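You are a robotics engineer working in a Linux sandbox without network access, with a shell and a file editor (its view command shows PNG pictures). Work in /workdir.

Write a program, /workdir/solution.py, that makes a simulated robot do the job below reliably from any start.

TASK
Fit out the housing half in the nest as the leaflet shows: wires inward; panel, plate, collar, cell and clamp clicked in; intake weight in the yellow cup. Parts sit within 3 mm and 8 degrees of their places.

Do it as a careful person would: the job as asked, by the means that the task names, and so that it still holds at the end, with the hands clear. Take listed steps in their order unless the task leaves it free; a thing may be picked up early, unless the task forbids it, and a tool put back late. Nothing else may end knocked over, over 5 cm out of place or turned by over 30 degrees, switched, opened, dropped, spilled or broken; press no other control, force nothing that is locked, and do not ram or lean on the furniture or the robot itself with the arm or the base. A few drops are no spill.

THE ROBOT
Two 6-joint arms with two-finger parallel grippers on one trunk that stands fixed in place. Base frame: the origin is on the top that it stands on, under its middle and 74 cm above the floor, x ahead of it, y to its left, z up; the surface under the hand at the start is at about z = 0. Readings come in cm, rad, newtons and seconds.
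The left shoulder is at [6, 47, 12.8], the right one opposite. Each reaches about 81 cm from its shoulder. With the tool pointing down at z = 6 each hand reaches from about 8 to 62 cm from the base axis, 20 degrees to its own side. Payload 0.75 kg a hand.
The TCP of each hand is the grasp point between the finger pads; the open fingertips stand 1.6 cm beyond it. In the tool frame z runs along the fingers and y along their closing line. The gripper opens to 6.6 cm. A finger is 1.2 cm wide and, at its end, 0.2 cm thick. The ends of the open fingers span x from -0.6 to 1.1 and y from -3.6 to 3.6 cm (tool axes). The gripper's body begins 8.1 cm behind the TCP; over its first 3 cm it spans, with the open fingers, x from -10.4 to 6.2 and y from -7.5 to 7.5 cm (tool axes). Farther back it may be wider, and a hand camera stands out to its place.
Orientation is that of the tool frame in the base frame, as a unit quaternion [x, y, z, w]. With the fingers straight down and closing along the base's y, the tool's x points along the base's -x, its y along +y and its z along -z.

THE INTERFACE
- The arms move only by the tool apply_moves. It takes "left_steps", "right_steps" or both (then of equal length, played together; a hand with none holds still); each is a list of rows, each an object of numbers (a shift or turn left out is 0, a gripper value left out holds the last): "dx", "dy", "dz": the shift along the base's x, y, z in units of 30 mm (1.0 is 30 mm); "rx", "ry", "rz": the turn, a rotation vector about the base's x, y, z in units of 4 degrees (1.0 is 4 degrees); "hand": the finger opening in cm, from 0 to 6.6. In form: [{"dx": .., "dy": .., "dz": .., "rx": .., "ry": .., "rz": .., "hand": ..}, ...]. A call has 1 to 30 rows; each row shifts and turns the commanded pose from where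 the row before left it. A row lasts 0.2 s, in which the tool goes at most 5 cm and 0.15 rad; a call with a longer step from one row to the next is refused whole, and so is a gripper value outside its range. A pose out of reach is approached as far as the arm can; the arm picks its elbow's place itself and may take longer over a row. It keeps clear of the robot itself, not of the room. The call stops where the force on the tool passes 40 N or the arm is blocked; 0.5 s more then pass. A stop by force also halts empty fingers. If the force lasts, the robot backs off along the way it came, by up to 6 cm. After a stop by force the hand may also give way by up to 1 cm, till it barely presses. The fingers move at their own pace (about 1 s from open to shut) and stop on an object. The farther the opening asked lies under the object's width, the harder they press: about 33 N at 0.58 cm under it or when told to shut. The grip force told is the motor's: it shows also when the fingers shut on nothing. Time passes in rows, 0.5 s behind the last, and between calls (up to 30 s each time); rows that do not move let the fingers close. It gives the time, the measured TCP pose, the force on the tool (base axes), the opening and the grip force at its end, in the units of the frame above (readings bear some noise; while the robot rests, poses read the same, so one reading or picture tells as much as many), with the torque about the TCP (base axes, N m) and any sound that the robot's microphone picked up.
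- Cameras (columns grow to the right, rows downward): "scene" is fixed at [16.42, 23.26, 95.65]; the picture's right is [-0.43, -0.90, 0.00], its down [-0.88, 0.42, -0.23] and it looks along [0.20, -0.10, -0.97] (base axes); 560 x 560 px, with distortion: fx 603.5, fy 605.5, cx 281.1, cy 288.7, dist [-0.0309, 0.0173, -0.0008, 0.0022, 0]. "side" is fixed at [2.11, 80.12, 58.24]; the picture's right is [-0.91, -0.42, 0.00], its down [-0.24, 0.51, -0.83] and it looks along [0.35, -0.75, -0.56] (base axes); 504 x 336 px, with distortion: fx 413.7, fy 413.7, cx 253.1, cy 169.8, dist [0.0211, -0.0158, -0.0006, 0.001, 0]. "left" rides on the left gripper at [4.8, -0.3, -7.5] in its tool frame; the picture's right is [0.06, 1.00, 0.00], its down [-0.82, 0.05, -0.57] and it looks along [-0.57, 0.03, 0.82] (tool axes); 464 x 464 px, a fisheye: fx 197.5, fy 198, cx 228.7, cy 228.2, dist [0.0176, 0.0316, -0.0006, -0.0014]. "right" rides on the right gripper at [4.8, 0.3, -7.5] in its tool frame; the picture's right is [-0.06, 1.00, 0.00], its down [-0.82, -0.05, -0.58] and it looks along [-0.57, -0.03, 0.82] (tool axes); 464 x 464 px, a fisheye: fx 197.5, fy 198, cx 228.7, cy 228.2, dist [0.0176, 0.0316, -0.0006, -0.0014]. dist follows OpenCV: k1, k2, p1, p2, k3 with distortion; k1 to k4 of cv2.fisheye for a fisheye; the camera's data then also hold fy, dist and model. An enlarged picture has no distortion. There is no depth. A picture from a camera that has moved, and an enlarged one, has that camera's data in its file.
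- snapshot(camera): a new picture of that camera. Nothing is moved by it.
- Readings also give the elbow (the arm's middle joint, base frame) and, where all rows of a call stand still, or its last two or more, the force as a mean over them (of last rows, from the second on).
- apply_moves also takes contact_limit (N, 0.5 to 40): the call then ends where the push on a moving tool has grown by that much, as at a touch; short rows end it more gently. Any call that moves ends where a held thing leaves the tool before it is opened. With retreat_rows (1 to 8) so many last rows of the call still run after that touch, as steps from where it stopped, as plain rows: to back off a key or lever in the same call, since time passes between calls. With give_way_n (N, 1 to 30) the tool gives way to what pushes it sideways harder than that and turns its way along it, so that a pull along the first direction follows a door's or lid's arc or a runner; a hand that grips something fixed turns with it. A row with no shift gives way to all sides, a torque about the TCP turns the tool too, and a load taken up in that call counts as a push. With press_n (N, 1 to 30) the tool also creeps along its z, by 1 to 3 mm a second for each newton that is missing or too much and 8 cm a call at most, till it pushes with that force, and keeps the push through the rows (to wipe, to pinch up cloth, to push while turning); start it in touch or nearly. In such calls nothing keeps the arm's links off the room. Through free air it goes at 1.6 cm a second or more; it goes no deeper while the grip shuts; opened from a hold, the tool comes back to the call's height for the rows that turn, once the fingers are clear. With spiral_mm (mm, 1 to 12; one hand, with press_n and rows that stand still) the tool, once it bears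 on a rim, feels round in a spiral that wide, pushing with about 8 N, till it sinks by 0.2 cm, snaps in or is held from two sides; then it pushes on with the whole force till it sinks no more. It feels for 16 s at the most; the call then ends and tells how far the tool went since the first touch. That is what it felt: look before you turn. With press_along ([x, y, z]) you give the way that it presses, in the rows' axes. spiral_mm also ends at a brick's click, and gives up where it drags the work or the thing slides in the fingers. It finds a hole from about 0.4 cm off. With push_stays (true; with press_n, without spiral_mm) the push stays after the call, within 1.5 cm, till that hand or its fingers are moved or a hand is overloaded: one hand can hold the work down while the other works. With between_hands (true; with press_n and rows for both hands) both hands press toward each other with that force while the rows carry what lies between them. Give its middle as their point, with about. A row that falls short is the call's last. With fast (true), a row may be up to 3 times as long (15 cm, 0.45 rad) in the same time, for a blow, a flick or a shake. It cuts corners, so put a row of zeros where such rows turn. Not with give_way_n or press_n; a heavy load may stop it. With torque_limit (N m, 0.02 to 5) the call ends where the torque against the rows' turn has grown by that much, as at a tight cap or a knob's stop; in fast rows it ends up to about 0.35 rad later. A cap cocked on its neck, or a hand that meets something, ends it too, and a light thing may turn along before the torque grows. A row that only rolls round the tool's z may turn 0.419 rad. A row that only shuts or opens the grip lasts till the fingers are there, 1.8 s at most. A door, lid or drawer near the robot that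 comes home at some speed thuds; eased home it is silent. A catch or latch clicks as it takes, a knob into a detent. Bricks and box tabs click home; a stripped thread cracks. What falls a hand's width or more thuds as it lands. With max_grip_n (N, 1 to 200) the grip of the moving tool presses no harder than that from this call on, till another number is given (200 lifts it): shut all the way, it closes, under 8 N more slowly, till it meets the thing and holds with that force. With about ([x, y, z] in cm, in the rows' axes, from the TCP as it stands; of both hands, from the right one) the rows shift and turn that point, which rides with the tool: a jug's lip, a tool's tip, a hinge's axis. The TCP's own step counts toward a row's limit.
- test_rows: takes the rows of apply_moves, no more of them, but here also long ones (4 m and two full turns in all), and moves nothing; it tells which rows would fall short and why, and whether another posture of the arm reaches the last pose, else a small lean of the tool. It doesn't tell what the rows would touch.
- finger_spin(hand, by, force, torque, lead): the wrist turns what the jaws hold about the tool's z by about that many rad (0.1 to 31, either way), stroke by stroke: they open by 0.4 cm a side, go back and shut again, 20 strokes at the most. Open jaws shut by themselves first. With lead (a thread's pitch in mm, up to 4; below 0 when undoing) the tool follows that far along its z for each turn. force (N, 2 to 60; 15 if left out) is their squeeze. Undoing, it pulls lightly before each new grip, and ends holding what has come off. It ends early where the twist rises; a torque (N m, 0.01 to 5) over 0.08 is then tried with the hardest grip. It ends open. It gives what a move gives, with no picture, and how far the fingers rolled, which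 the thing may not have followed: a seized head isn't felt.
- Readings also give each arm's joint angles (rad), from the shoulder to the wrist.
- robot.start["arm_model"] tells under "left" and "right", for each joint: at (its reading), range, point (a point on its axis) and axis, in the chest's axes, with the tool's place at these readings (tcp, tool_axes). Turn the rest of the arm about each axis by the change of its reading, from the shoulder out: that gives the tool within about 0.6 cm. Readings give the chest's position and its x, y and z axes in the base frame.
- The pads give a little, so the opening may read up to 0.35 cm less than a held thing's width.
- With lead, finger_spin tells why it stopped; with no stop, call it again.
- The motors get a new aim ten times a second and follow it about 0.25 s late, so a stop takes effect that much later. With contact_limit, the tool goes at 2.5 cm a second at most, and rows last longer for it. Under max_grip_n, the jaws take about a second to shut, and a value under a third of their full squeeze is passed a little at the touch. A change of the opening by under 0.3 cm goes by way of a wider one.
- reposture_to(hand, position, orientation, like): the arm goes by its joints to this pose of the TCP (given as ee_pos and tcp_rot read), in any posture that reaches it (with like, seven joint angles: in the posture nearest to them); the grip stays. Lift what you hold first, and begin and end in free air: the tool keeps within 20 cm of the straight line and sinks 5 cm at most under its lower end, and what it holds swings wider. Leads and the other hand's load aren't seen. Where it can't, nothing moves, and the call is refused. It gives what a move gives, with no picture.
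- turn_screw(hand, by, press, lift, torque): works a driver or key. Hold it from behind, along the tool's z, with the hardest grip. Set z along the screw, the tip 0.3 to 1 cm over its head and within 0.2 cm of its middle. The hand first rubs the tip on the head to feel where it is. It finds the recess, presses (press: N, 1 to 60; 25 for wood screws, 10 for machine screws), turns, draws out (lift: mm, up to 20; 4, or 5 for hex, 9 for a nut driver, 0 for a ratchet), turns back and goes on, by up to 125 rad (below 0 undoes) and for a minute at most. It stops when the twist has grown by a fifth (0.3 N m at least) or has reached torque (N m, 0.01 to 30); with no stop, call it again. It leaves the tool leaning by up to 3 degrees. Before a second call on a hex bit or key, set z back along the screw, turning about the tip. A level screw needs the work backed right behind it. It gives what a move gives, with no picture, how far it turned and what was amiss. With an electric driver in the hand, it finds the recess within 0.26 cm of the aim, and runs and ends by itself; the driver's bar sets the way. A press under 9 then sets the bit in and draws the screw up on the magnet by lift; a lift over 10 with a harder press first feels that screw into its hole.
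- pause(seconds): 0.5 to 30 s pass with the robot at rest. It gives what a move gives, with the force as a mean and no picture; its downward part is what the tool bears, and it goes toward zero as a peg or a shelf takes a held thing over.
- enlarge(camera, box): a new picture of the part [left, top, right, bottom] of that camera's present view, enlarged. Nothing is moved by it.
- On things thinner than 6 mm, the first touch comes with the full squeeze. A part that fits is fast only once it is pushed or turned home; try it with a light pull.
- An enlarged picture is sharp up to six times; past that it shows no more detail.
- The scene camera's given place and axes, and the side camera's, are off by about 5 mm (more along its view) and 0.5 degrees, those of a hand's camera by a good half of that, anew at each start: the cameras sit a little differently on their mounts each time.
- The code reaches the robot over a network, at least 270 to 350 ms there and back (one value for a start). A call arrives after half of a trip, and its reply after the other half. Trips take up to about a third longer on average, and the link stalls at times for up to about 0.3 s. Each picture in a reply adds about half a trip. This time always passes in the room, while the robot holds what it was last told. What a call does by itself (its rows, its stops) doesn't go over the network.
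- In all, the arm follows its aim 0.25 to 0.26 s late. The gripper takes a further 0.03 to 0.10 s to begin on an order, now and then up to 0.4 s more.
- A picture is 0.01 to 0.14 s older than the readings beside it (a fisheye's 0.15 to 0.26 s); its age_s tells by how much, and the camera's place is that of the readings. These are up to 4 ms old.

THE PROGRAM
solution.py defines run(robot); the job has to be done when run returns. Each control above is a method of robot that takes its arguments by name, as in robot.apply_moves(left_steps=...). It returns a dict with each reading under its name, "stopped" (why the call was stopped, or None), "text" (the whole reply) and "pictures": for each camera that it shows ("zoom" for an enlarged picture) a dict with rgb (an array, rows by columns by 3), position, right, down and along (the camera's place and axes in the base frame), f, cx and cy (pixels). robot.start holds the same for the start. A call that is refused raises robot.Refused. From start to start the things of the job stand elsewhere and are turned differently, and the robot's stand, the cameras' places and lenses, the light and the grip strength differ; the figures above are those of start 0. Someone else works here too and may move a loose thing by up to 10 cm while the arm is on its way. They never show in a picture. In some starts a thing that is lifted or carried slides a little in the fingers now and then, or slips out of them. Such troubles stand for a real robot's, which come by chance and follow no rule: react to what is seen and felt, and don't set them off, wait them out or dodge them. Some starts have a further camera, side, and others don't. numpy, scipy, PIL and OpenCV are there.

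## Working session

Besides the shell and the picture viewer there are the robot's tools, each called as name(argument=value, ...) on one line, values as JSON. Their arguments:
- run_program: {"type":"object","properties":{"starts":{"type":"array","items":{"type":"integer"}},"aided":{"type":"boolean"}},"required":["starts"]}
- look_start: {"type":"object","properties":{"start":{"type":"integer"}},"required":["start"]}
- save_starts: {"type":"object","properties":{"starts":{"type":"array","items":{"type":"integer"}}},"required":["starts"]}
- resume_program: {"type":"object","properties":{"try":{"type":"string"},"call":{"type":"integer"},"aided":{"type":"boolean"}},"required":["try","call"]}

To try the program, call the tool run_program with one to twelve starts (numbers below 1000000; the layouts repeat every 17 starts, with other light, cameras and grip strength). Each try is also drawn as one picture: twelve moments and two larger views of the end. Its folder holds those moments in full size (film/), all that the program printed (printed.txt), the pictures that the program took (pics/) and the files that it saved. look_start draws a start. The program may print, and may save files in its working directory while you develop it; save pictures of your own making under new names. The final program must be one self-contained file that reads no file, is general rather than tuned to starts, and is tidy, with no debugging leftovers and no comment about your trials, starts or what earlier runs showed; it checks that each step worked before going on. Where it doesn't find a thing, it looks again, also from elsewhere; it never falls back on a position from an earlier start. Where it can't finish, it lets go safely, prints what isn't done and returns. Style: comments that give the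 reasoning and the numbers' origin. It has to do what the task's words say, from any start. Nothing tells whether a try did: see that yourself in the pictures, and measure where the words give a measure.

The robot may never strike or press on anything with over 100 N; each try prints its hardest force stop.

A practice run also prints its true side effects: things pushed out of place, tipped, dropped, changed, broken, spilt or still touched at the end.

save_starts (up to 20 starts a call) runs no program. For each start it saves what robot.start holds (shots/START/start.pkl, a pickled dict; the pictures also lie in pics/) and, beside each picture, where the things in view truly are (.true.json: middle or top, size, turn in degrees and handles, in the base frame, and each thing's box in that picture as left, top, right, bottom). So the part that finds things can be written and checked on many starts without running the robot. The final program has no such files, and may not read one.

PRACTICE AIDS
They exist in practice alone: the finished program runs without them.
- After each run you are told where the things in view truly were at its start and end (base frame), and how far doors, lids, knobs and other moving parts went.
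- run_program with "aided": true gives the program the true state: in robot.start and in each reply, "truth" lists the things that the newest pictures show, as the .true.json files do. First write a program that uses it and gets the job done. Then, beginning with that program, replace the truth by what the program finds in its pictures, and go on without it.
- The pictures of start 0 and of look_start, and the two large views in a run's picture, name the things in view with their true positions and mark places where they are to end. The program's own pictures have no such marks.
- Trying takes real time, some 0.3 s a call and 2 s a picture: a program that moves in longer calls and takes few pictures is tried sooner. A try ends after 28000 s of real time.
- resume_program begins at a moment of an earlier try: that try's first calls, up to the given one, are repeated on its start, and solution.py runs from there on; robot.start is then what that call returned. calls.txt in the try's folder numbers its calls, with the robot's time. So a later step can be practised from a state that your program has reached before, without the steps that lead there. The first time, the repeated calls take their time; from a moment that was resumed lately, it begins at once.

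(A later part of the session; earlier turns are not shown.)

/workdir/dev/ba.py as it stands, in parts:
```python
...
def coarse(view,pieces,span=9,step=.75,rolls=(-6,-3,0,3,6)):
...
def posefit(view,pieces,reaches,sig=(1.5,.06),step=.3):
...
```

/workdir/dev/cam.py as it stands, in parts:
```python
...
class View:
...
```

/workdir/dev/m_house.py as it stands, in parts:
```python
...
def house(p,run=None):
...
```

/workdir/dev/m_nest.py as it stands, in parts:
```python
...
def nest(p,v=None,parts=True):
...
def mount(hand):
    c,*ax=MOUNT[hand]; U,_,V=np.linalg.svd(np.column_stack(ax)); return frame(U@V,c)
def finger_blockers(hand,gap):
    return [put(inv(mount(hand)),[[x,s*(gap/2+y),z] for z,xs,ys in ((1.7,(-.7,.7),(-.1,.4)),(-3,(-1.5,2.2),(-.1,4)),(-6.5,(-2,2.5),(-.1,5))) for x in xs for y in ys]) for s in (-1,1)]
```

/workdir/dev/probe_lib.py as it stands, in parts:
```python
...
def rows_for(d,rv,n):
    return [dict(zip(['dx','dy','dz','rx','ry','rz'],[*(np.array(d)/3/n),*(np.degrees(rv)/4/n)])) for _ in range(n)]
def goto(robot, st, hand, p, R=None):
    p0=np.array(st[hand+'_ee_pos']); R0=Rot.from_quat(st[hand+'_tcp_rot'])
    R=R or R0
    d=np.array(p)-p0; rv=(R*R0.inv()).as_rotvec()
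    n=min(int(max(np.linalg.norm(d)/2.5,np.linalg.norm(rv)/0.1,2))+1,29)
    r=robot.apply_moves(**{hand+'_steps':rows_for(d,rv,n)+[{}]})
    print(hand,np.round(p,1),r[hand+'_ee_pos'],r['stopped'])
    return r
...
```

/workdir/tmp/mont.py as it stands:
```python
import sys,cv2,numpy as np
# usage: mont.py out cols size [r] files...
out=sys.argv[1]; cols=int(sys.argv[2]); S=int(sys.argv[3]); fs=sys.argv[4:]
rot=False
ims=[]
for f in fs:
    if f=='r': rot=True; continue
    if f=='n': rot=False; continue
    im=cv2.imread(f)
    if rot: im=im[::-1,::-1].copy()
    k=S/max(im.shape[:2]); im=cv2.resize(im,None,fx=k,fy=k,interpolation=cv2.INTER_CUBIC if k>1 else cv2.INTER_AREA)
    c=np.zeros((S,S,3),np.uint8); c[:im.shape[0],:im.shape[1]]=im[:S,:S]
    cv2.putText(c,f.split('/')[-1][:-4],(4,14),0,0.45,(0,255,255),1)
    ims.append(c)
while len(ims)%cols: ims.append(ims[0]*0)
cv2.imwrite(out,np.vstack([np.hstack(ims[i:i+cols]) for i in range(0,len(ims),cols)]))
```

```bash
cd /workdir
cat >> dev/probe_lib.py <<'E'
def jac(robot,hand,q):
    m=robot.start['arm_model'][hand]; R=np.eye(3); t=np.zeros(3); ax=[]; pt=[]
    for i in (0,1,3,4,5,6):
        a=R@np.array(m['axis'][i]); p=R@np.array(m['point'][i])+t; ax.append(a); pt.append(p)
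        Q=Rot.from_rotvec(a*(q[i]-m['at'][i])).as_matrix(); R=Q@R; t=Q@(t-p)+p
    tcp=R@np.array(m['tcp'])+t
    return np.array([np.r_[np.cross(a,tcp-p),a] for a,p in zip(ax,pt)]).T
E
cat dev/probe_lib.py > solution.py; cat >> solution.py <<'E'
def run(robot):
    st=robot.start; log=[]
    st=goto(robot,st,'right',[22,-32,30],D)
    for hand in ('right','left'):
        if hand=='right': st=goto(robot,st,'left',[25,40,25],D)
        st=goto(robot,st,hand,[29,8,7] if hand=='left' else [29,5,7],D)
        for gap in (6.6,4.0,2.0,0.6):
            r=robot.apply_moves(**{hand+'_steps':[{'hand':gap}]})
            c=robot.snapshot(camera=hand)['pictures'][hand]
            z=robot.enlarge(camera=hand,box=[140,130,320,310])
            log.append(('gap',hand,r[hand+'_finger_gap'],c,z['pictures']['zoom']))
        if hand=='right': st=goto(robot,r,hand,[22,-32,30],D)
    r=robot.apply_moves(left_steps=[{'hand':6.6,'dx':1,'dz':1}])
    J=jac(robot,'left',r['left_joint angles']); u=np.array([.5,1,-1,1.5,1.5,1.5]); cur=0
    for i,s in enumerate([1]*6+[-1]*12+[1]*12):
        v=J@(u*s*0.005); cur+=s
        r=robot.apply_moves(left_steps=rows_for(v[:3],v[3:],1))
        c=robot.snapshot(camera='left')['pictures']['left']
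        log.append(('sweep',cur*u*.005,r['left_joint angles'],r['left_ft_force'],c,J))
    pickle.dump(log,open('log.pkl','wb'))
E
```

```text
(no output)
```

run_program(starts=[2,5,7], aided=true)

```text
start 2: the program ran to its end; ended at 86 s after 90 calls; force stops 0; side effects: none; picture: runs/008_start2/film.png
truly, at the start (base frame, cm): bare housing half middle [40.2, 36.0, 0.8], turned -92.0 degrees; leaded pump middle [46.7, 9.7, 3.0], turned -90.0 degrees; piped intake weight middle [40.7, -3.6, 1.7], turned 90.0 degrees; leaded switch panel middle [46.7, 19.4, 3.0], turned -90.0 degrees; leaded lamp plate middle [46.7, 0.5, 3.0], turned -90.0 degrees; leaded battery cell middle [41.7, 13.8, 2.5], turned -180.0 degrees; piped bottle collar middle [44.3, 4.2, 3.0], turned -90.0 degrees; pump clamp middle [25.4, 33.0, 1.3], turned -85.0 degrees; short intake tube middle [41.2, 1.4, 2.0]; crank case middle [35.5, -13.5, 3.6], turned -90.0 degrees; black motor wire middle [48.7, 16.5, 2.2]; diaphragm holder middle [27.0, -16.5, 0.7], turned -90.0 degrees; red cell wire middle [43.4, 12.2, 1.7]; red motor wire middle [49.8, 16.5, 2.0]; black cell wire middle [43.6, 11.7, 1.7]; large motor middle [44.0, -13.5, 3.2], turned -90.0 degrees
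truly, at the end (base frame, cm): bare housing half middle [40.2, 36.0, 0.8], turned -92.0 degrees; leaded pump middle [46.7, 9.7, 3.0], turned -90.0 degrees; piped intake weight middle [40.7, -3.6, 1.7], turned 90.0 degrees; leaded switch panel middle [46.7, 19.4, 3.0], turned -90.0 degrees; leaded lamp plate middle [46.7, 0.5, 3.0], turned -90.0 degrees; leaded battery cell middle [41.7, 13.8, 2.5], turned -180.0 degrees; piped bottle collar middle [44.3, 4.2, 3.0], turned -90.0 degrees; pump clamp middle [25.4, 33.0, 1.3], turned -85.0 degrees; short intake tube middle [41.2, 1.4, 2.0]; red cell wire middle [43.4, 12.2, 1.7]; black cell wire middle [43.6, 11.7, 1.7]; short feed tube middle [46.9, 5.0, 3.3]; black motor wire middle [48.7, 16.5, 2.2]; black lamp wire middle [51.1, 11.0, 1.9]; red motor wire middle [49.8, 16.5, 2.0]; red lamp wire middle [51.7, 10.9, 1.7]
right [ 22 -32  30] [22.11, -31.93, 30.46] None
left [25 40 25] [25.07, 39.68, 25.44] None
right [29  5  7] [28.59, 4.58, 6.71] None
right [ 22 -32  30] [22.24, -31.85, 30.37] None
left [29  8  7] [28.88, 8.68, 6.78] None

start 5: the program ran to its end; ended at 94 s after 90 calls; force stops 0; side effects: none; picture: runs/008_start5/film.png
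truly, at the start (base frame, cm): bare housing half middle [29.1, 35.5, 0.8], turned -101.0 degrees; leaded pump middle [46.7, 9.7, 3.0], turned -90.0 degrees; piped intake weight middle [40.7, -3.6, 1.7], turned 90.0 degrees; leaded switch panel middle [46.7, 19.4, 3.0], turned -90.0 degrees; leaded lamp plate middle [46.7, 0.5, 3.0], turned -90.0 degrees; leaded battery cell middle [41.7, 13.8, 2.5], turned -180.0 degrees; piped bottle collar middle [44.3, 4.2, 3.0], turned -90.0 degrees; pump clamp middle [15.7, 26.9, 1.3], turned -66.0 degrees; short intake tube middle [41.2, 1.4, 2.0]; crank case middle [35.5, -13.5, 3.6], turned -90.0 degrees; diaphragm holder middle [27.0, -16.5, 0.7], turned -90.0 degrees; large motor middle [44.0, -13.5, 3.2], turned -90.0 degrees; short feed tube middle [46.9, 5.0, 3.3]; black cell wire middle [43.6, 11.7, 1.7]; red cell wire middle [43.4, 12.2, 1.7]; wobble plate middle [37.0, -21.5, 0.9], turned -90.0 degrees
truly, at the end (base frame, cm): bare housing half middle [29.1, 35.5, 0.8], turned -101.0 degrees; leaded pump middle [46.7, 9.7, 3.0], turned -90.0 degrees; piped intake weight middle [40.7, -3.6, 1.7], turned 90.0 degrees; leaded switch panel middle [46.7, 19.4, 3.0], turned -90.0 degrees; leaded lamp plate middle [46.7, 0.5, 3.0], turned -90.0 degrees; leaded battery cell middle [41.7, 13.8, 2.5], turned -180.0 degrees; piped bottle collar middle [44.3, 4.2, 3.0], turned -90.0 degrees; pump clamp middle [15.7, 26.9, 1.3], turned -66.0 degrees; short intake tube middle [41.2, 1.4, 2.0]; black cell wire middle [43.6, 11.7, 1.7]; red cell wire middle [43.4, 12.2, 1.7]; short feed tube middle [46.9, 5.0, 3.3]; black motor wire middle [48.7, 16.5, 2.2]; black lamp wire middle [51.1, 11.0, 1.9]; crank case middle [35.5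, -13.5, 3.6], turned -90.0 degrees; red motor wire middle [49.8, 16.6, 2.0]
right [ 22 -32  30] [22.25, -31.92, 30.65] None
left [25 40 25] [25.0, 40.01, 25.24] None
right [29  5  7] [28.65, 4.34, 6.62] None
right [ 22 -32  30] [22.16, -31.41, 30.22] None
left [29  8  7] [28.82, 8.47, 6.85] None

start 7: the program ran to its end; ended at 94 s after 90 calls; force stops 0; side effects: none; picture: runs/008_start7/film.png
truly, at the start (base frame, cm): bare housing half middle [37.7, 34.9, 0.8], turned -79.0 degrees; leaded pump middle [46.7, 9.7, 3.0], turned -90.0 degrees; piped intake weight middle [40.7, -3.6, 1.7], turned 90.0 degrees; leaded switch panel middle [46.7, 19.4, 3.0], turned -90.0 degrees; leaded lamp plate middle [46.7, 0.5, 3.0], turned -90.0 degrees; leaded battery cell middle [41.7, 13.8, 2.5], turned -180.0 degrees; piped bottle collar middle [44.3, 4.2, 3.0], turned -90.0 degrees; pump clamp middle [19.3, 31.3, 1.3], turned -118.0 degrees; crank case middle [35.5, -13.5, 3.6], turned -90.0 degrees; diaphragm holder middle [27.0, -16.5, 0.7], turned -90.0 degrees; short intake tube middle [41.2, 1.4, 2.0]; large motor middle [44.0, -13.5, 3.2], turned -90.0 degrees; wobble plate middle [37.0, -21.5, 0.9], turned -90.0 degrees; short feed tube middle [46.9, 5.0, 3.3]; red cell wire middle [43.4, 12.2, 1.7]; black cell wire middle [43.6, 11.7, 1.7]
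truly, at the end (base frame, cm): bare housing half middle [37.7, 34.9, 0.8], turned -79.0 degrees; leaded pump middle [46.7, 9.7, 3.0], turned -90.0 degrees; piped intake weight middle [40.7, -3.6, 1.7], turned 90.0 degrees; leaded switch panel middle [46.7, 19.4, 3.0], turned -90.0 degrees; leaded lamp plate middle [46.7, 0.5, 3.0], turned -90.0 degrees; leaded battery cell middle [41.7, 13.8, 2.5], turned -180.0 degrees; piped bottle collar middle [44.3, 4.2, 3.0], turned -90.0 degrees; pump clamp middle [19.3, 31.3, 1.3], turned -118.0 degrees; short intake tube middle [41.2, 1.4, 2.0]; red cell wire middle [43.4, 12.2, 1.7]; black cell wire middle [43.6, 11.7, 1.7]; short feed tube middle [46.9, 5.0, 3.3]; black motor wire middle [48.7, 16.5, 2.2]; black lamp wire middle [51.1, 11.0, 1.9]; crank case middle [35.5, -13.5, 3.6], turned -90.0 degrees; red motor wire middle [49.8, 16.5, 2.0]
right [ 22 -32  30] [22.09, -31.98, 30.46] None
left [25 40 25] [24.93, 40.1, 25.27] None
right [29  5  7] [28.8, 4.55, 6.52] None
right [ 22 -32  30] [22.16, -31.53, 30.06] None
left [29  8  7] [28.81, 8.39, 6.87] None
```

```bash
cd /workdir; cat > tmp/sweep.py <<'E'
import sys,glob,pickle; sys.path.insert(0,'dev')
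from m_nest import *
np.set_printoptions(suppress=True,linewidth=200)
pn,_=pickle.load(open('tmp/views2.pkl','rb')); N=nest(pn)
for run in ('008_start5','008_start7'):
    log=[l for l in pickle.load(open(f'runs/{run}/log.pkl','rb')) if l[0]=='sweep']
    D=None; M=mount('left')
    for i,(_,cmd,q,F,c,J) in enumerate(log):
        v=View(c); v.blockers=finger_blockers('left',6.6)
        if D is None: coarse(v,N,7,1,(-4,0,4)); posefit(v,N,(8,6,4))
        else: v.T=D@v.told
        r=posefit(v,N,(3,2,2),sig=(3,.2)); D=v.T@inv(v.told)
        read=v.told@inv(M); true=v.T@inv(M)
        if i==0: r0,t0,c0=read,true,cmd
        d=lambda A,B:np.r_[A[:3,3]-B[:3,3],Rot.from_matrix(A[:3,:3]@B[:3,:3].T).as_rotvec()]
        if run=='008_start5' or i%2==0: print(np.round((cmd-c0)[1]*1e3),np.round((np.linalg.solve(J,d(read,r0))-(cmd-c0))*1e3,1),'true-read',np.round((d(true,t0)-d(read,r0))*[10,10,10,57.3,57.3,57.3],2))
E
python3 tmp/sweep.py; P=runs/008_start5/pics; F=($(ls $P/*zoom.png)); python3 tmp/mont.py tmp/m.png 4 400 ${F[@]:4:4} $(ls $P/*left.png | sed -n 2,5p)
```

```text
0.0 [-0. -0.  0.  0.  0.  0.] true-read [0. 0. 0. 0. 0. 0.]
5.0 [ 0.9  2.3 -3.3 -0.5  3.2  1.9] true-read [ 0.37  0.45 -0.21 -0.06 -0.01  0.04]
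10.0 [ 0.6 -0.7  0.3  0.1 -4.4  2.6] true-read [-0.24  0.4  -0.02 -0.07 -0.04  0.01]
15.0 [ 2.4 -1.2  4.6  0.1 -5.  -0.3] true-read [-0.11  0.82 -0.89 -0.42 -0.26 -0.06]
20.0 [ 0.9  1.1  2.5  0.1 -4.7 -0.5] true-read [-0.01  1.2  -1.33 -0.47 -0.27 -0.07]
25.0 [ 0.7  0.6  3.9 -0.1 -4.6 -0.5] true-read [-0.13  1.23 -1.14 -0.45 -0.28 -0.01]
20.0 [ 3.6  6.6 -3.5  1.1  1.1  4.5] true-read [ 0.02  1.   -1.18 -0.38 -0.32  0.05]
15.0 [ 5.4 11.9 -8.9  2.7  5.   6.6] true-read [-0.32  1.   -1.07 -0.47 -0.32 -0.05]
10.0 [  3.9  16.8 -10.4   4.6  -1.4   3.8] true-read [-0.29  0.41 -0.54 -0.17 -0.07 -0.01]
5.0 [  4.6  22.2 -15.7   6.6   5.8   3.5] true-read [-0.24  0.41 -0.24 -0.04 -0.06  0.02]
0.0 [  5.3  25.9 -11.3   3.8   1.1   1.9] true-read [-0.43 -0.07 -0.03 -0.02 -0.02 -0.04]
-5.0 [  5.6  29.2 -11.4   5.8  -2.1   0.7] true-read [-0.54  0.04  0.1   0.03 -0.02 -0.06]
-10.0 [ 3.  26.5 -6.5  3.6 -2.7 -2. ] true-read [-0.26 -0.32  0.07  0.09  0.08 -0.1 ]
-15.0 [  5.4  31.5 -12.4   6.1   2.4   5.8] true-read [-0.29 -0.12  0.35  0.08  0.09 -0.13]
-20.0 [  4.6  32.4 -15.4   3.8   1.6   3.3] true-read [-0.43 -0.35  0.6   0.14  0.13 -0.13]
-25.0 [  3.7  33.8 -16.    6.4   0.7   0.9] true-read [-0.52 -0.77  0.49  0.16  0.11 -0.19]
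-30.0 [  3.9  35.8 -19.    9.9   1.9  -0. ] true-read [-0.33 -0.66  0.92  0.21  0.16 -0.22]
-35.0 [  6.4  34.1 -18.    4.1   2.6   5. ] true-read [-0.56 -0.79  1.16  0.2   0.11 -0.26]
-30.0 [  4.1  28.1 -12.3  -3.2  -4.9  -2.4] true-read [-0.46 -0.7   1.12  0.18  0.13 -0.26]
-25.0 [ 2.7 21.6 -5.2 -1.5 -8.3 -2.8] true-read [-0.35 -0.73  1.03  0.16  0.15 -0.24]
-20.0 [ 1.9 16.8 -1.6 -0.4 -8.7 -3.5] true-read [-0.35 -0.48  0.76  0.1   0.12 -0.21]
-15.0 [ 1.5 11.3 -3.9  0.1 -2.5 -2.6] true-read [-0.3  -0.37  0.6   0.11  0.09 -0.14]
-10.0 [ 1.5  5.8 -0.1  1.4 -6.   0.1] true-read [-0.12 -0.23  0.4   0.06  0.07 -0.13]
-5.0 [ 4.4  5.2 -2.1  2.  -1.6  5.1] true-read [-0.37 -0.09  0.23 -0.03  0.01 -0.09]
0.0 [ 2.5  7.6 -5.8  1.9  1.1  1.3] true-read [-0.14  0.3  -0.17 -0.04  0.02 -0.06]
5.0 [ 4.8  3.3 -1.1 -6.4 -6.4  7.7] true-read [-0.24  0.14 -0.07 -0.1   0.02 -0.05]
10.0 [ 4.4  5.1 -3.6 -6.4 -3.9 -0.1] true-read [-0.24 -0.01 -0.05 -0.06 -0.01  0.01]
15.0 [ 5.5  3.9 -2.6 -5.5 -2.1  1.2] true-read [-0.06  0.51 -0.43 -0.23 -0.13  0.01]
20.0 [ 3.7  3.   0.6 -5.  -3.7 -0.2] true-read [-0.2   0.96 -1.33 -0.46 -0.31 -0.02]
25.0 [ 3.6  5.6 -3.1 -5.7 -0.7  0.8] true-read [-0.35  1.16 -1.35 -0.5  -0.29 -0.  ]
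0.0 [-0. -0.  0.  0.  0.  0.] true-read [0. 0. 0. 0. 0. 0.]
10.0 [ 2.6 -4.6  7.4 -9.2 -7.   7.1] true-read [ 0.05 -0.13 -0.03  0.    0.07 -0.02]
20.0 [ 3.7 -2.1  4.5 -4.9 -5.   8.9] true-read [ 0.13  0.36 -0.09 -0.09  0.    0.01]
20.0 [ 3.8  2.2 -0.9 -0.5  5.9  8.8] true-read [ 0.13  0.23 -0.29 -0.09  0.   -0.01]
10.0 [ 7.6 12.1 -1.3  2.1  0.9 10.5] true-read [ 0.12  0.06 -0.27 -0.04  0.05 -0.02]
0.0 [ 7.5 21.2 -8.3  1.2  6.1  7.5] true-read [-0.02  0.11  0.02 -0.04 -0.01 -0.03]
-10.0 [ 6.4 25.7 -5.8  1.   6.4  5.6] true-read [-0.1  -0.03 -0.33 -0.21 -0.2  -0.05]
-20.0 [ 6.9 24.  -6.2  2.1  1.9  4. ] true-read [-0.2  -0.51  0.44  0.17 -0.01  0.02]
-30.0 [ 6.8 25.3 -7.1 -1.3  2.5  8. ] true-read [ 0.25 -0.92  1.04  0.41  0.25  0.06]
-30.0 [ 4.7 23.2 -6.7 -0.7  3.2 -0.3] true-read [ 0.14 -0.67  0.82  0.35  0.18  0.03]
-20.0 [ 1.2 11.4  4.9 -4.2 -5.4  4.3] true-read [ 0.34 -0.83  0.83  0.34  0.22  0.03]
-10.0 [-0.4  2.2 -0.5 -2.8  1.6  3.5] true-read [-0.07 -0.12  0.27  0.04 -0.08  0.01]
0.0 [ 1.4 -0.6 -0.4 -4.8  1.1  3.2] true-read [ 0.11  0.09  0.11  0.02 -0.02  0.  ]
10.0 [ 1.4 -3.4  2.  -7.3 -2.1  5.9] true-read [-0.04 -0.2  -0.04 -0.03  0.06 -0.01]
20.0 [ 1.1 -0.3 -0.7 -6.3  3.6  7.1] true-read [ 0.05  0.   -0.06 -0.06  0.02 -0.01]
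```

View /workdir/tmp/m.png

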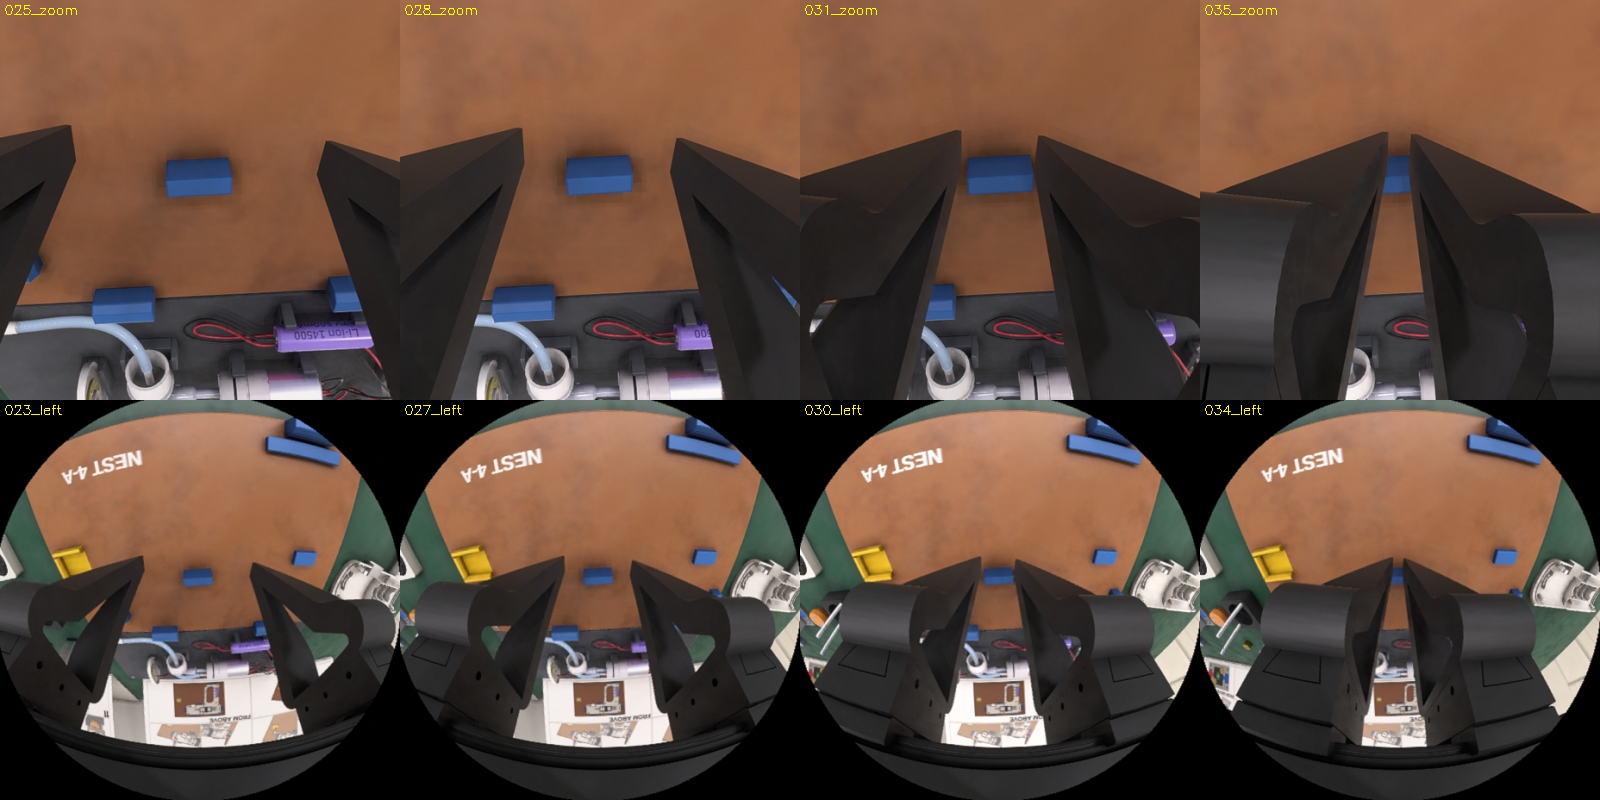

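```bash
cd /workdir; ls dev tmp runs; wc -l dev/*.py; cat dev/probe_lib.py
```

```text
dev:
ba.py
cam.py
edge.py
fit_house.py
fit_nest.py
fit_nest2.py
m_house.py
m_nest.py
probe_lib.py

runs:
002_start4
003_start1
004_start4
005_start0
005_start16
005_start9
006_start0
007_start2
007_start3
007_start5
007_start6
007_start7
007_start8
008_start2
008_start5
008_start7

tmp:
house.pkl
lay.py
lay0.png
lay1.png
lay2.png
m.png
m2.png
m3.png
mont.py
o1.py
o2.py
o3.py
sweep.py
views.pkl
views2.pkl
  108 dev/ba.py
   47 dev/cam.py
   51 dev/edge.py
   36 dev/fit_house.py
   24 dev/fit_nest.py
   18 dev/fit_nest2.py
   42 dev/m_house.py
   47 dev/m_nest.py
   39 dev/probe_lib.py
  412 total
import numpy as np, cv2, json, pickle
from scipy.spatial.transform import Rotation as Rot
D=Rot.from_quat([0,1,0,0])
def rows_for(d,rv,n):
    return [dict(zip(['dx','dy','dz','rx','ry','rz'],[*(np.array(d)/3/n),*(np.degrees(rv)/4/n)])) for _ in range(n)]
def goto(robot, st, hand, p, R=None):
    p0=np.array(st[hand+'_ee_pos']); R0=Rot.from_quat(st[hand+'_tcp_rot'])
    R=R or R0
    d=np.array(p)-p0; rv=(R*R0.inv()).as_rotvec()
    n=min(int(max(np.linalg.norm(d)/2.5,np.linalg.norm(rv)/0.1,2))+1,29)
    r=robot.apply_moves(**{hand+'_steps':rows_for(d,rv,n)+[{}]})
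    print(hand,np.round(p,1),r[hand+'_ee_pos'],r['stopped'])
    return r
def proj(c,P):
    d=np.array(P,float)-c['position']; v=np.array([d@c['right'],d@c['down'],d@c['along']])
    if c.get('model')=='fisheye':
        r=np.hypot(v[0],v[1]); th=np.arctan2(r,v[2]); k=c['dist']
        t=th*(1+k[0]*th**2+k[1]*th**4+k[2]*th**6+k[3]*th**8)
        return np.array([c['cx']+c['f']*t*v[0]/r,c['cy']+c['fy']*t*v[1]/r])
    return np.array([c['cx']+c['f']*v[0]/v[2],c['cy']+c['f']*v[1]/v[2]])
def zoom(robot,cam,c,P,half):
    u=proj(c,P); H,W=c['rgb'].shape[:2]
    u=np.clip(u,half,[W-half,H-half])
    return robot.enlarge(camera=cam,box=[int(u[0]-half),int(u[1]-half),int(u[0]+half),int(u[1]+half)])
def view_pose(P,az,el,dist):
    """camera looks at P from elevation el, heading az (0 = looking along +x); P appears 12 deg off the axis, away from fingers"""
    a,e=np.radians([az,el])
    d=np.array([np.cos(a)*np.cos(e),np.sin(a)*np.cos(e),-np.sin(e)])
    C=np.array(P)-dist*d
    pitch=(90-el)-35+15
    R=Rot.from_euler('z',az,degrees=True)*Rot.from_euler('y',-pitch,degrees=True)*D
    return C-R.apply([4.8,0,-7.5]),R
def jac(robot,hand,q):
    m=robot.start['arm_model'][hand]; R=np.eye(3); t=np.zeros(3); ax=[]; pt=[]
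    for i in (0,1,3,4,5,6):
        a=R@np.array(m['axis'][i]); p=R@np.array(m['point'][i])+t; ax.append(a); pt.append(p)
        Q=Rot.from_rotvec(a*(q[i]-m['at'][i])).as_matrix(); R=Q@R; t=Q@(t-p)+p
    tcp=R@np.array(m['tcp'])+t
    return np.array([np.r_[np.cross(a,tcp-p),a] for a,p in zip(ax,pt)]).T
```

```bash
cd /workdir; cat dev/cam.py dev/edge.py
```

```text
import json, numpy as np, cv2
from scipy.spatial.transform import Rotation as Rot
def load_pic(path):
    d=json.load(open(path[:-4]+'.json'))
    d={k:(np.array(v) if isinstance(v,list) else v) for k,v in d.items()}
    d['rgb']=cv2.imread(path)[:,:,::-1].copy()
    return d
def frame(R=np.eye(3),p=(0,0,0)):
    T=np.eye(4); T[:3,:3]=R; T[:3,3]=p; return T
class View:
    def __init__(s,pic):
        s.rgb=pic['rgb']; s.f=np.array([pic['f'],pic.get('fy',pic['f'])]); s.c=np.array([pic['cx'],pic['cy']])
        s.model=pic.get('model'); s.dist=np.array(pic.get('dist',[0]*5),float)
        U,_,V=np.linalg.svd(np.column_stack([pic['right'],pic['down'],pic['along']]))
        s.told=frame(U@V,pic['position']); s.T=s.told.copy()
    def pix(s,Q):
        k=s.dist
        if s.model=='fisheye':
            r=np.hypot(Q[...,0],Q[...,1])+1e-9; t=np.arctan2(r,Q[...,2]); t2=t*t
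            xy=Q[...,:2]*(t*(1+t2*(k[0]+t2*(k[1]+t2*(k[2]+t2*k[3]))))/r)[...,None]
        else:
            xy=Q[...,:2]/np.maximum(Q[...,2:],1e-3)
            if s.model=='radial':
                x,y=xy[...,0],xy[...,1]; r2=x*x+y*y; g=1+r2*(k[0]+r2*(k[1]+r2*k[4]))
                xy=np.stack([x*g+2*k[2]*x*y+k[3]*(r2+2*x*x),y*g+k[2]*(r2+2*y*y)+2*k[3]*x*y],-1)
        return xy*s.f+s.c
    def project(s,P,T=None):
        T=s.T if T is None else T
        return s.pix((np.asarray(P,float)-T[:3,3])@T[:3,:3])
    def ortho(s,x0,x1,y0,y1,z,res=0.02,F=np.eye(4)):
        X,Y=np.meshgrid(np.arange(x1,x0,-res),np.arange(y1,y0,-res),indexing='ij')
        P=np.stack([X,Y,np.full_like(X,z)],-1)@F[:3,:3].T+F[:3,3]
        uv=s.project(P).astype(np.float32)
        return cv2.remap(s.rgb,uv[...,0],uv[...,1],cv2.INTER_CUBIC)
def grid(im,x0,x1,y0,y1,res,step=1):
    im=im.copy(); o=im.copy()
    for x in np.arange(np.ceil(x0/step)*step,x1,step):
        r=int(round((x1-x)/res)); cv2.line(o,(0,r),(im.shape[1],r),(0,255,255),1)
    for y in np.arange(np.ceil(y0/step)*step,y1,step):
        c=int(round((y1-y)/res)); cv2.line(o,(c,0),(c,im.shape[0]),(0,255,255),1)
    im=cv2.addWeighted(im,0.8,o,0.2,0)
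    for x in np.arange(np.ceil(x0/step)*step,x1,step):
        cv2.putText(im,f'{x:g}',(0,int((x1-x)/res)+4),0,0.4,(255,255,0),1)
    for y in np.arange(np.ceil(y0/step)*step,y1,step):
        cv2.putText(im,f'{y:g}',(int((y1-y)/res)-6,12),0,0.4,(255,255,0),1)
    return im
def save(path,rgb): cv2.imwrite(path,np.ascontiguousarray(rgb[:,:,::-1]))
import numpy as np, cv2
from cam import *
from scipy.ndimage import gaussian_filter1d
def unit(v): 
    v=np.asarray(v,float); return v/(np.linalg.norm(v,axis=-1,keepdims=True)+1e-12)
def inv(T):
    return frame(T[:3,:3].T,-T[:3,:3].T@T[:3,3])
def put(T,P): return np.asarray(P,float)@T[:3,:3].T+T[:3,3]
def twist(v): return frame(Rot.from_rotvec(v[3:]).as_matrix(),v[:3])
def untwist(T): return np.r_[T[:3,3],Rot.from_matrix(T[:3,:3]).as_rotvec()]
TINT=dict(blue=(-1,0,1),brown=(1,-.5,-.5),yellow=(0,1,-1),white=(0,1,0),purple=(0,-1,1),dark=(-.5,-.5,0))
def hull_idx(V,eye):
    q=V-eye; w=unit(q.mean(0)); u=unit(np.cross(w,[.36,.48,.8])); v=np.cross(w,u)
    flat=np.stack([q@u,q@v],-1)/np.maximum(q@w,1e-2)[:,None]
    return cv2.convexHull((flat*1000).astype(np.float32),returnPoints=False)[:,0]
def hidden(P,V,eye,margin=0.0,behind=False):
    """points whose line of sight passes through convex body V"""
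    H=V[hull_idx(V,eye)]-eye; n=unit(np.cross(H,np.roll(H,-1,0)))
    n*=np.sign(n@H.mean(0))[:,None]
    ins=(unit(P-eye)@n.T).min(1)>-margin/np.linalg.norm(H.mean(0))
    if behind: ins&=np.linalg.norm(P-eye,axis=1)>np.linalg.norm(V-eye,axis=1).min()
    return ins
def samples(V,idx,closed,step):
    a=idx if closed else idx[:-1]; b=np.roll(idx,-1) if closed else idx[1:]
    L=np.linalg.norm(V[b]-V[a],axis=1); s=np.r_[0,np.cumsum(L)]
    n=max(int(s[-1]/step),6 if closed else 2); at=(np.arange(n)+.5)*s[-1]/n
    k=np.searchsorted(s,at)-1
    return a[k],b[k],(at-s[k])/L[k]
def profile(view,tint,uv,n,reach,blur=1.0):
    off=np.arange(-reach-3*blur,reach+3*blur+.01,.5)
    img=view.rgb.astype(np.float32)@np.array(TINT[tint],np.float32)
    t=np.stack([-n[:,1],n[:,0]],-1); pr=0
    for s in (-1.2,0,1.2):
        g=(uv[:,None]+off[None,:,None]*n[:,None]+s*t[:,None]).astype(np.float32)
        pr=pr+cv2.remap(img,g[...,0],g[...,1],cv2.INTER_CUBIC,borderMode=cv2.BORDER_REPLICATE)/3
    d=-gaussian_filter1d(pr,blur*2,axis=1,order=1)*2
    peak=(d[:,1:-1]>d[:,:-2])&(d[:,1:-1]>=d[:,2:])&(np.abs(off[1:-1])<=reach)
    sc=np.where(peak,d[:,1:-1]*np.exp(-.5*(off[1:-1]/reach)**2),0)
    k=sc.argmax(1)+1; i=np.arange(len(k))
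    a,b,c=d[i,k-1],d[i,k],d[i,k+1]
    sub=np.clip(.5*(a-c)/np.minimum(a-2*b+c,-1e-6),-1,1)
    return off[k]+.5*sub,np.where(sc.max(1)>0,b,0)*blur
def inview(view,uv,m=4):
    H,W=view.rgb.shape[:2]
    ok=(uv[:,0]>m)&(uv[:,0]<W-m)&(uv[:,1]>m)&(uv[:,1]<H-m)
    if view.model=='fisheye': ok&=np.linalg.norm(uv-view.c,axis=1)<222
    return ok
def box(x0,x1,y0,y1,z0,z1): return np.array([[x,y,z] for x in (x0,x1) for y in (y0,y1) for z in (z0,z1)],float)
def ring(c,r,axis,n=32):
    a=np.arange(n)*2*np.pi/n; P=np.zeros((n,3)); P[:,(axis+1)%3]=r*np.cos(a); P[:,(axis+2)%3]=r*np.sin(a)
    return P+c
```

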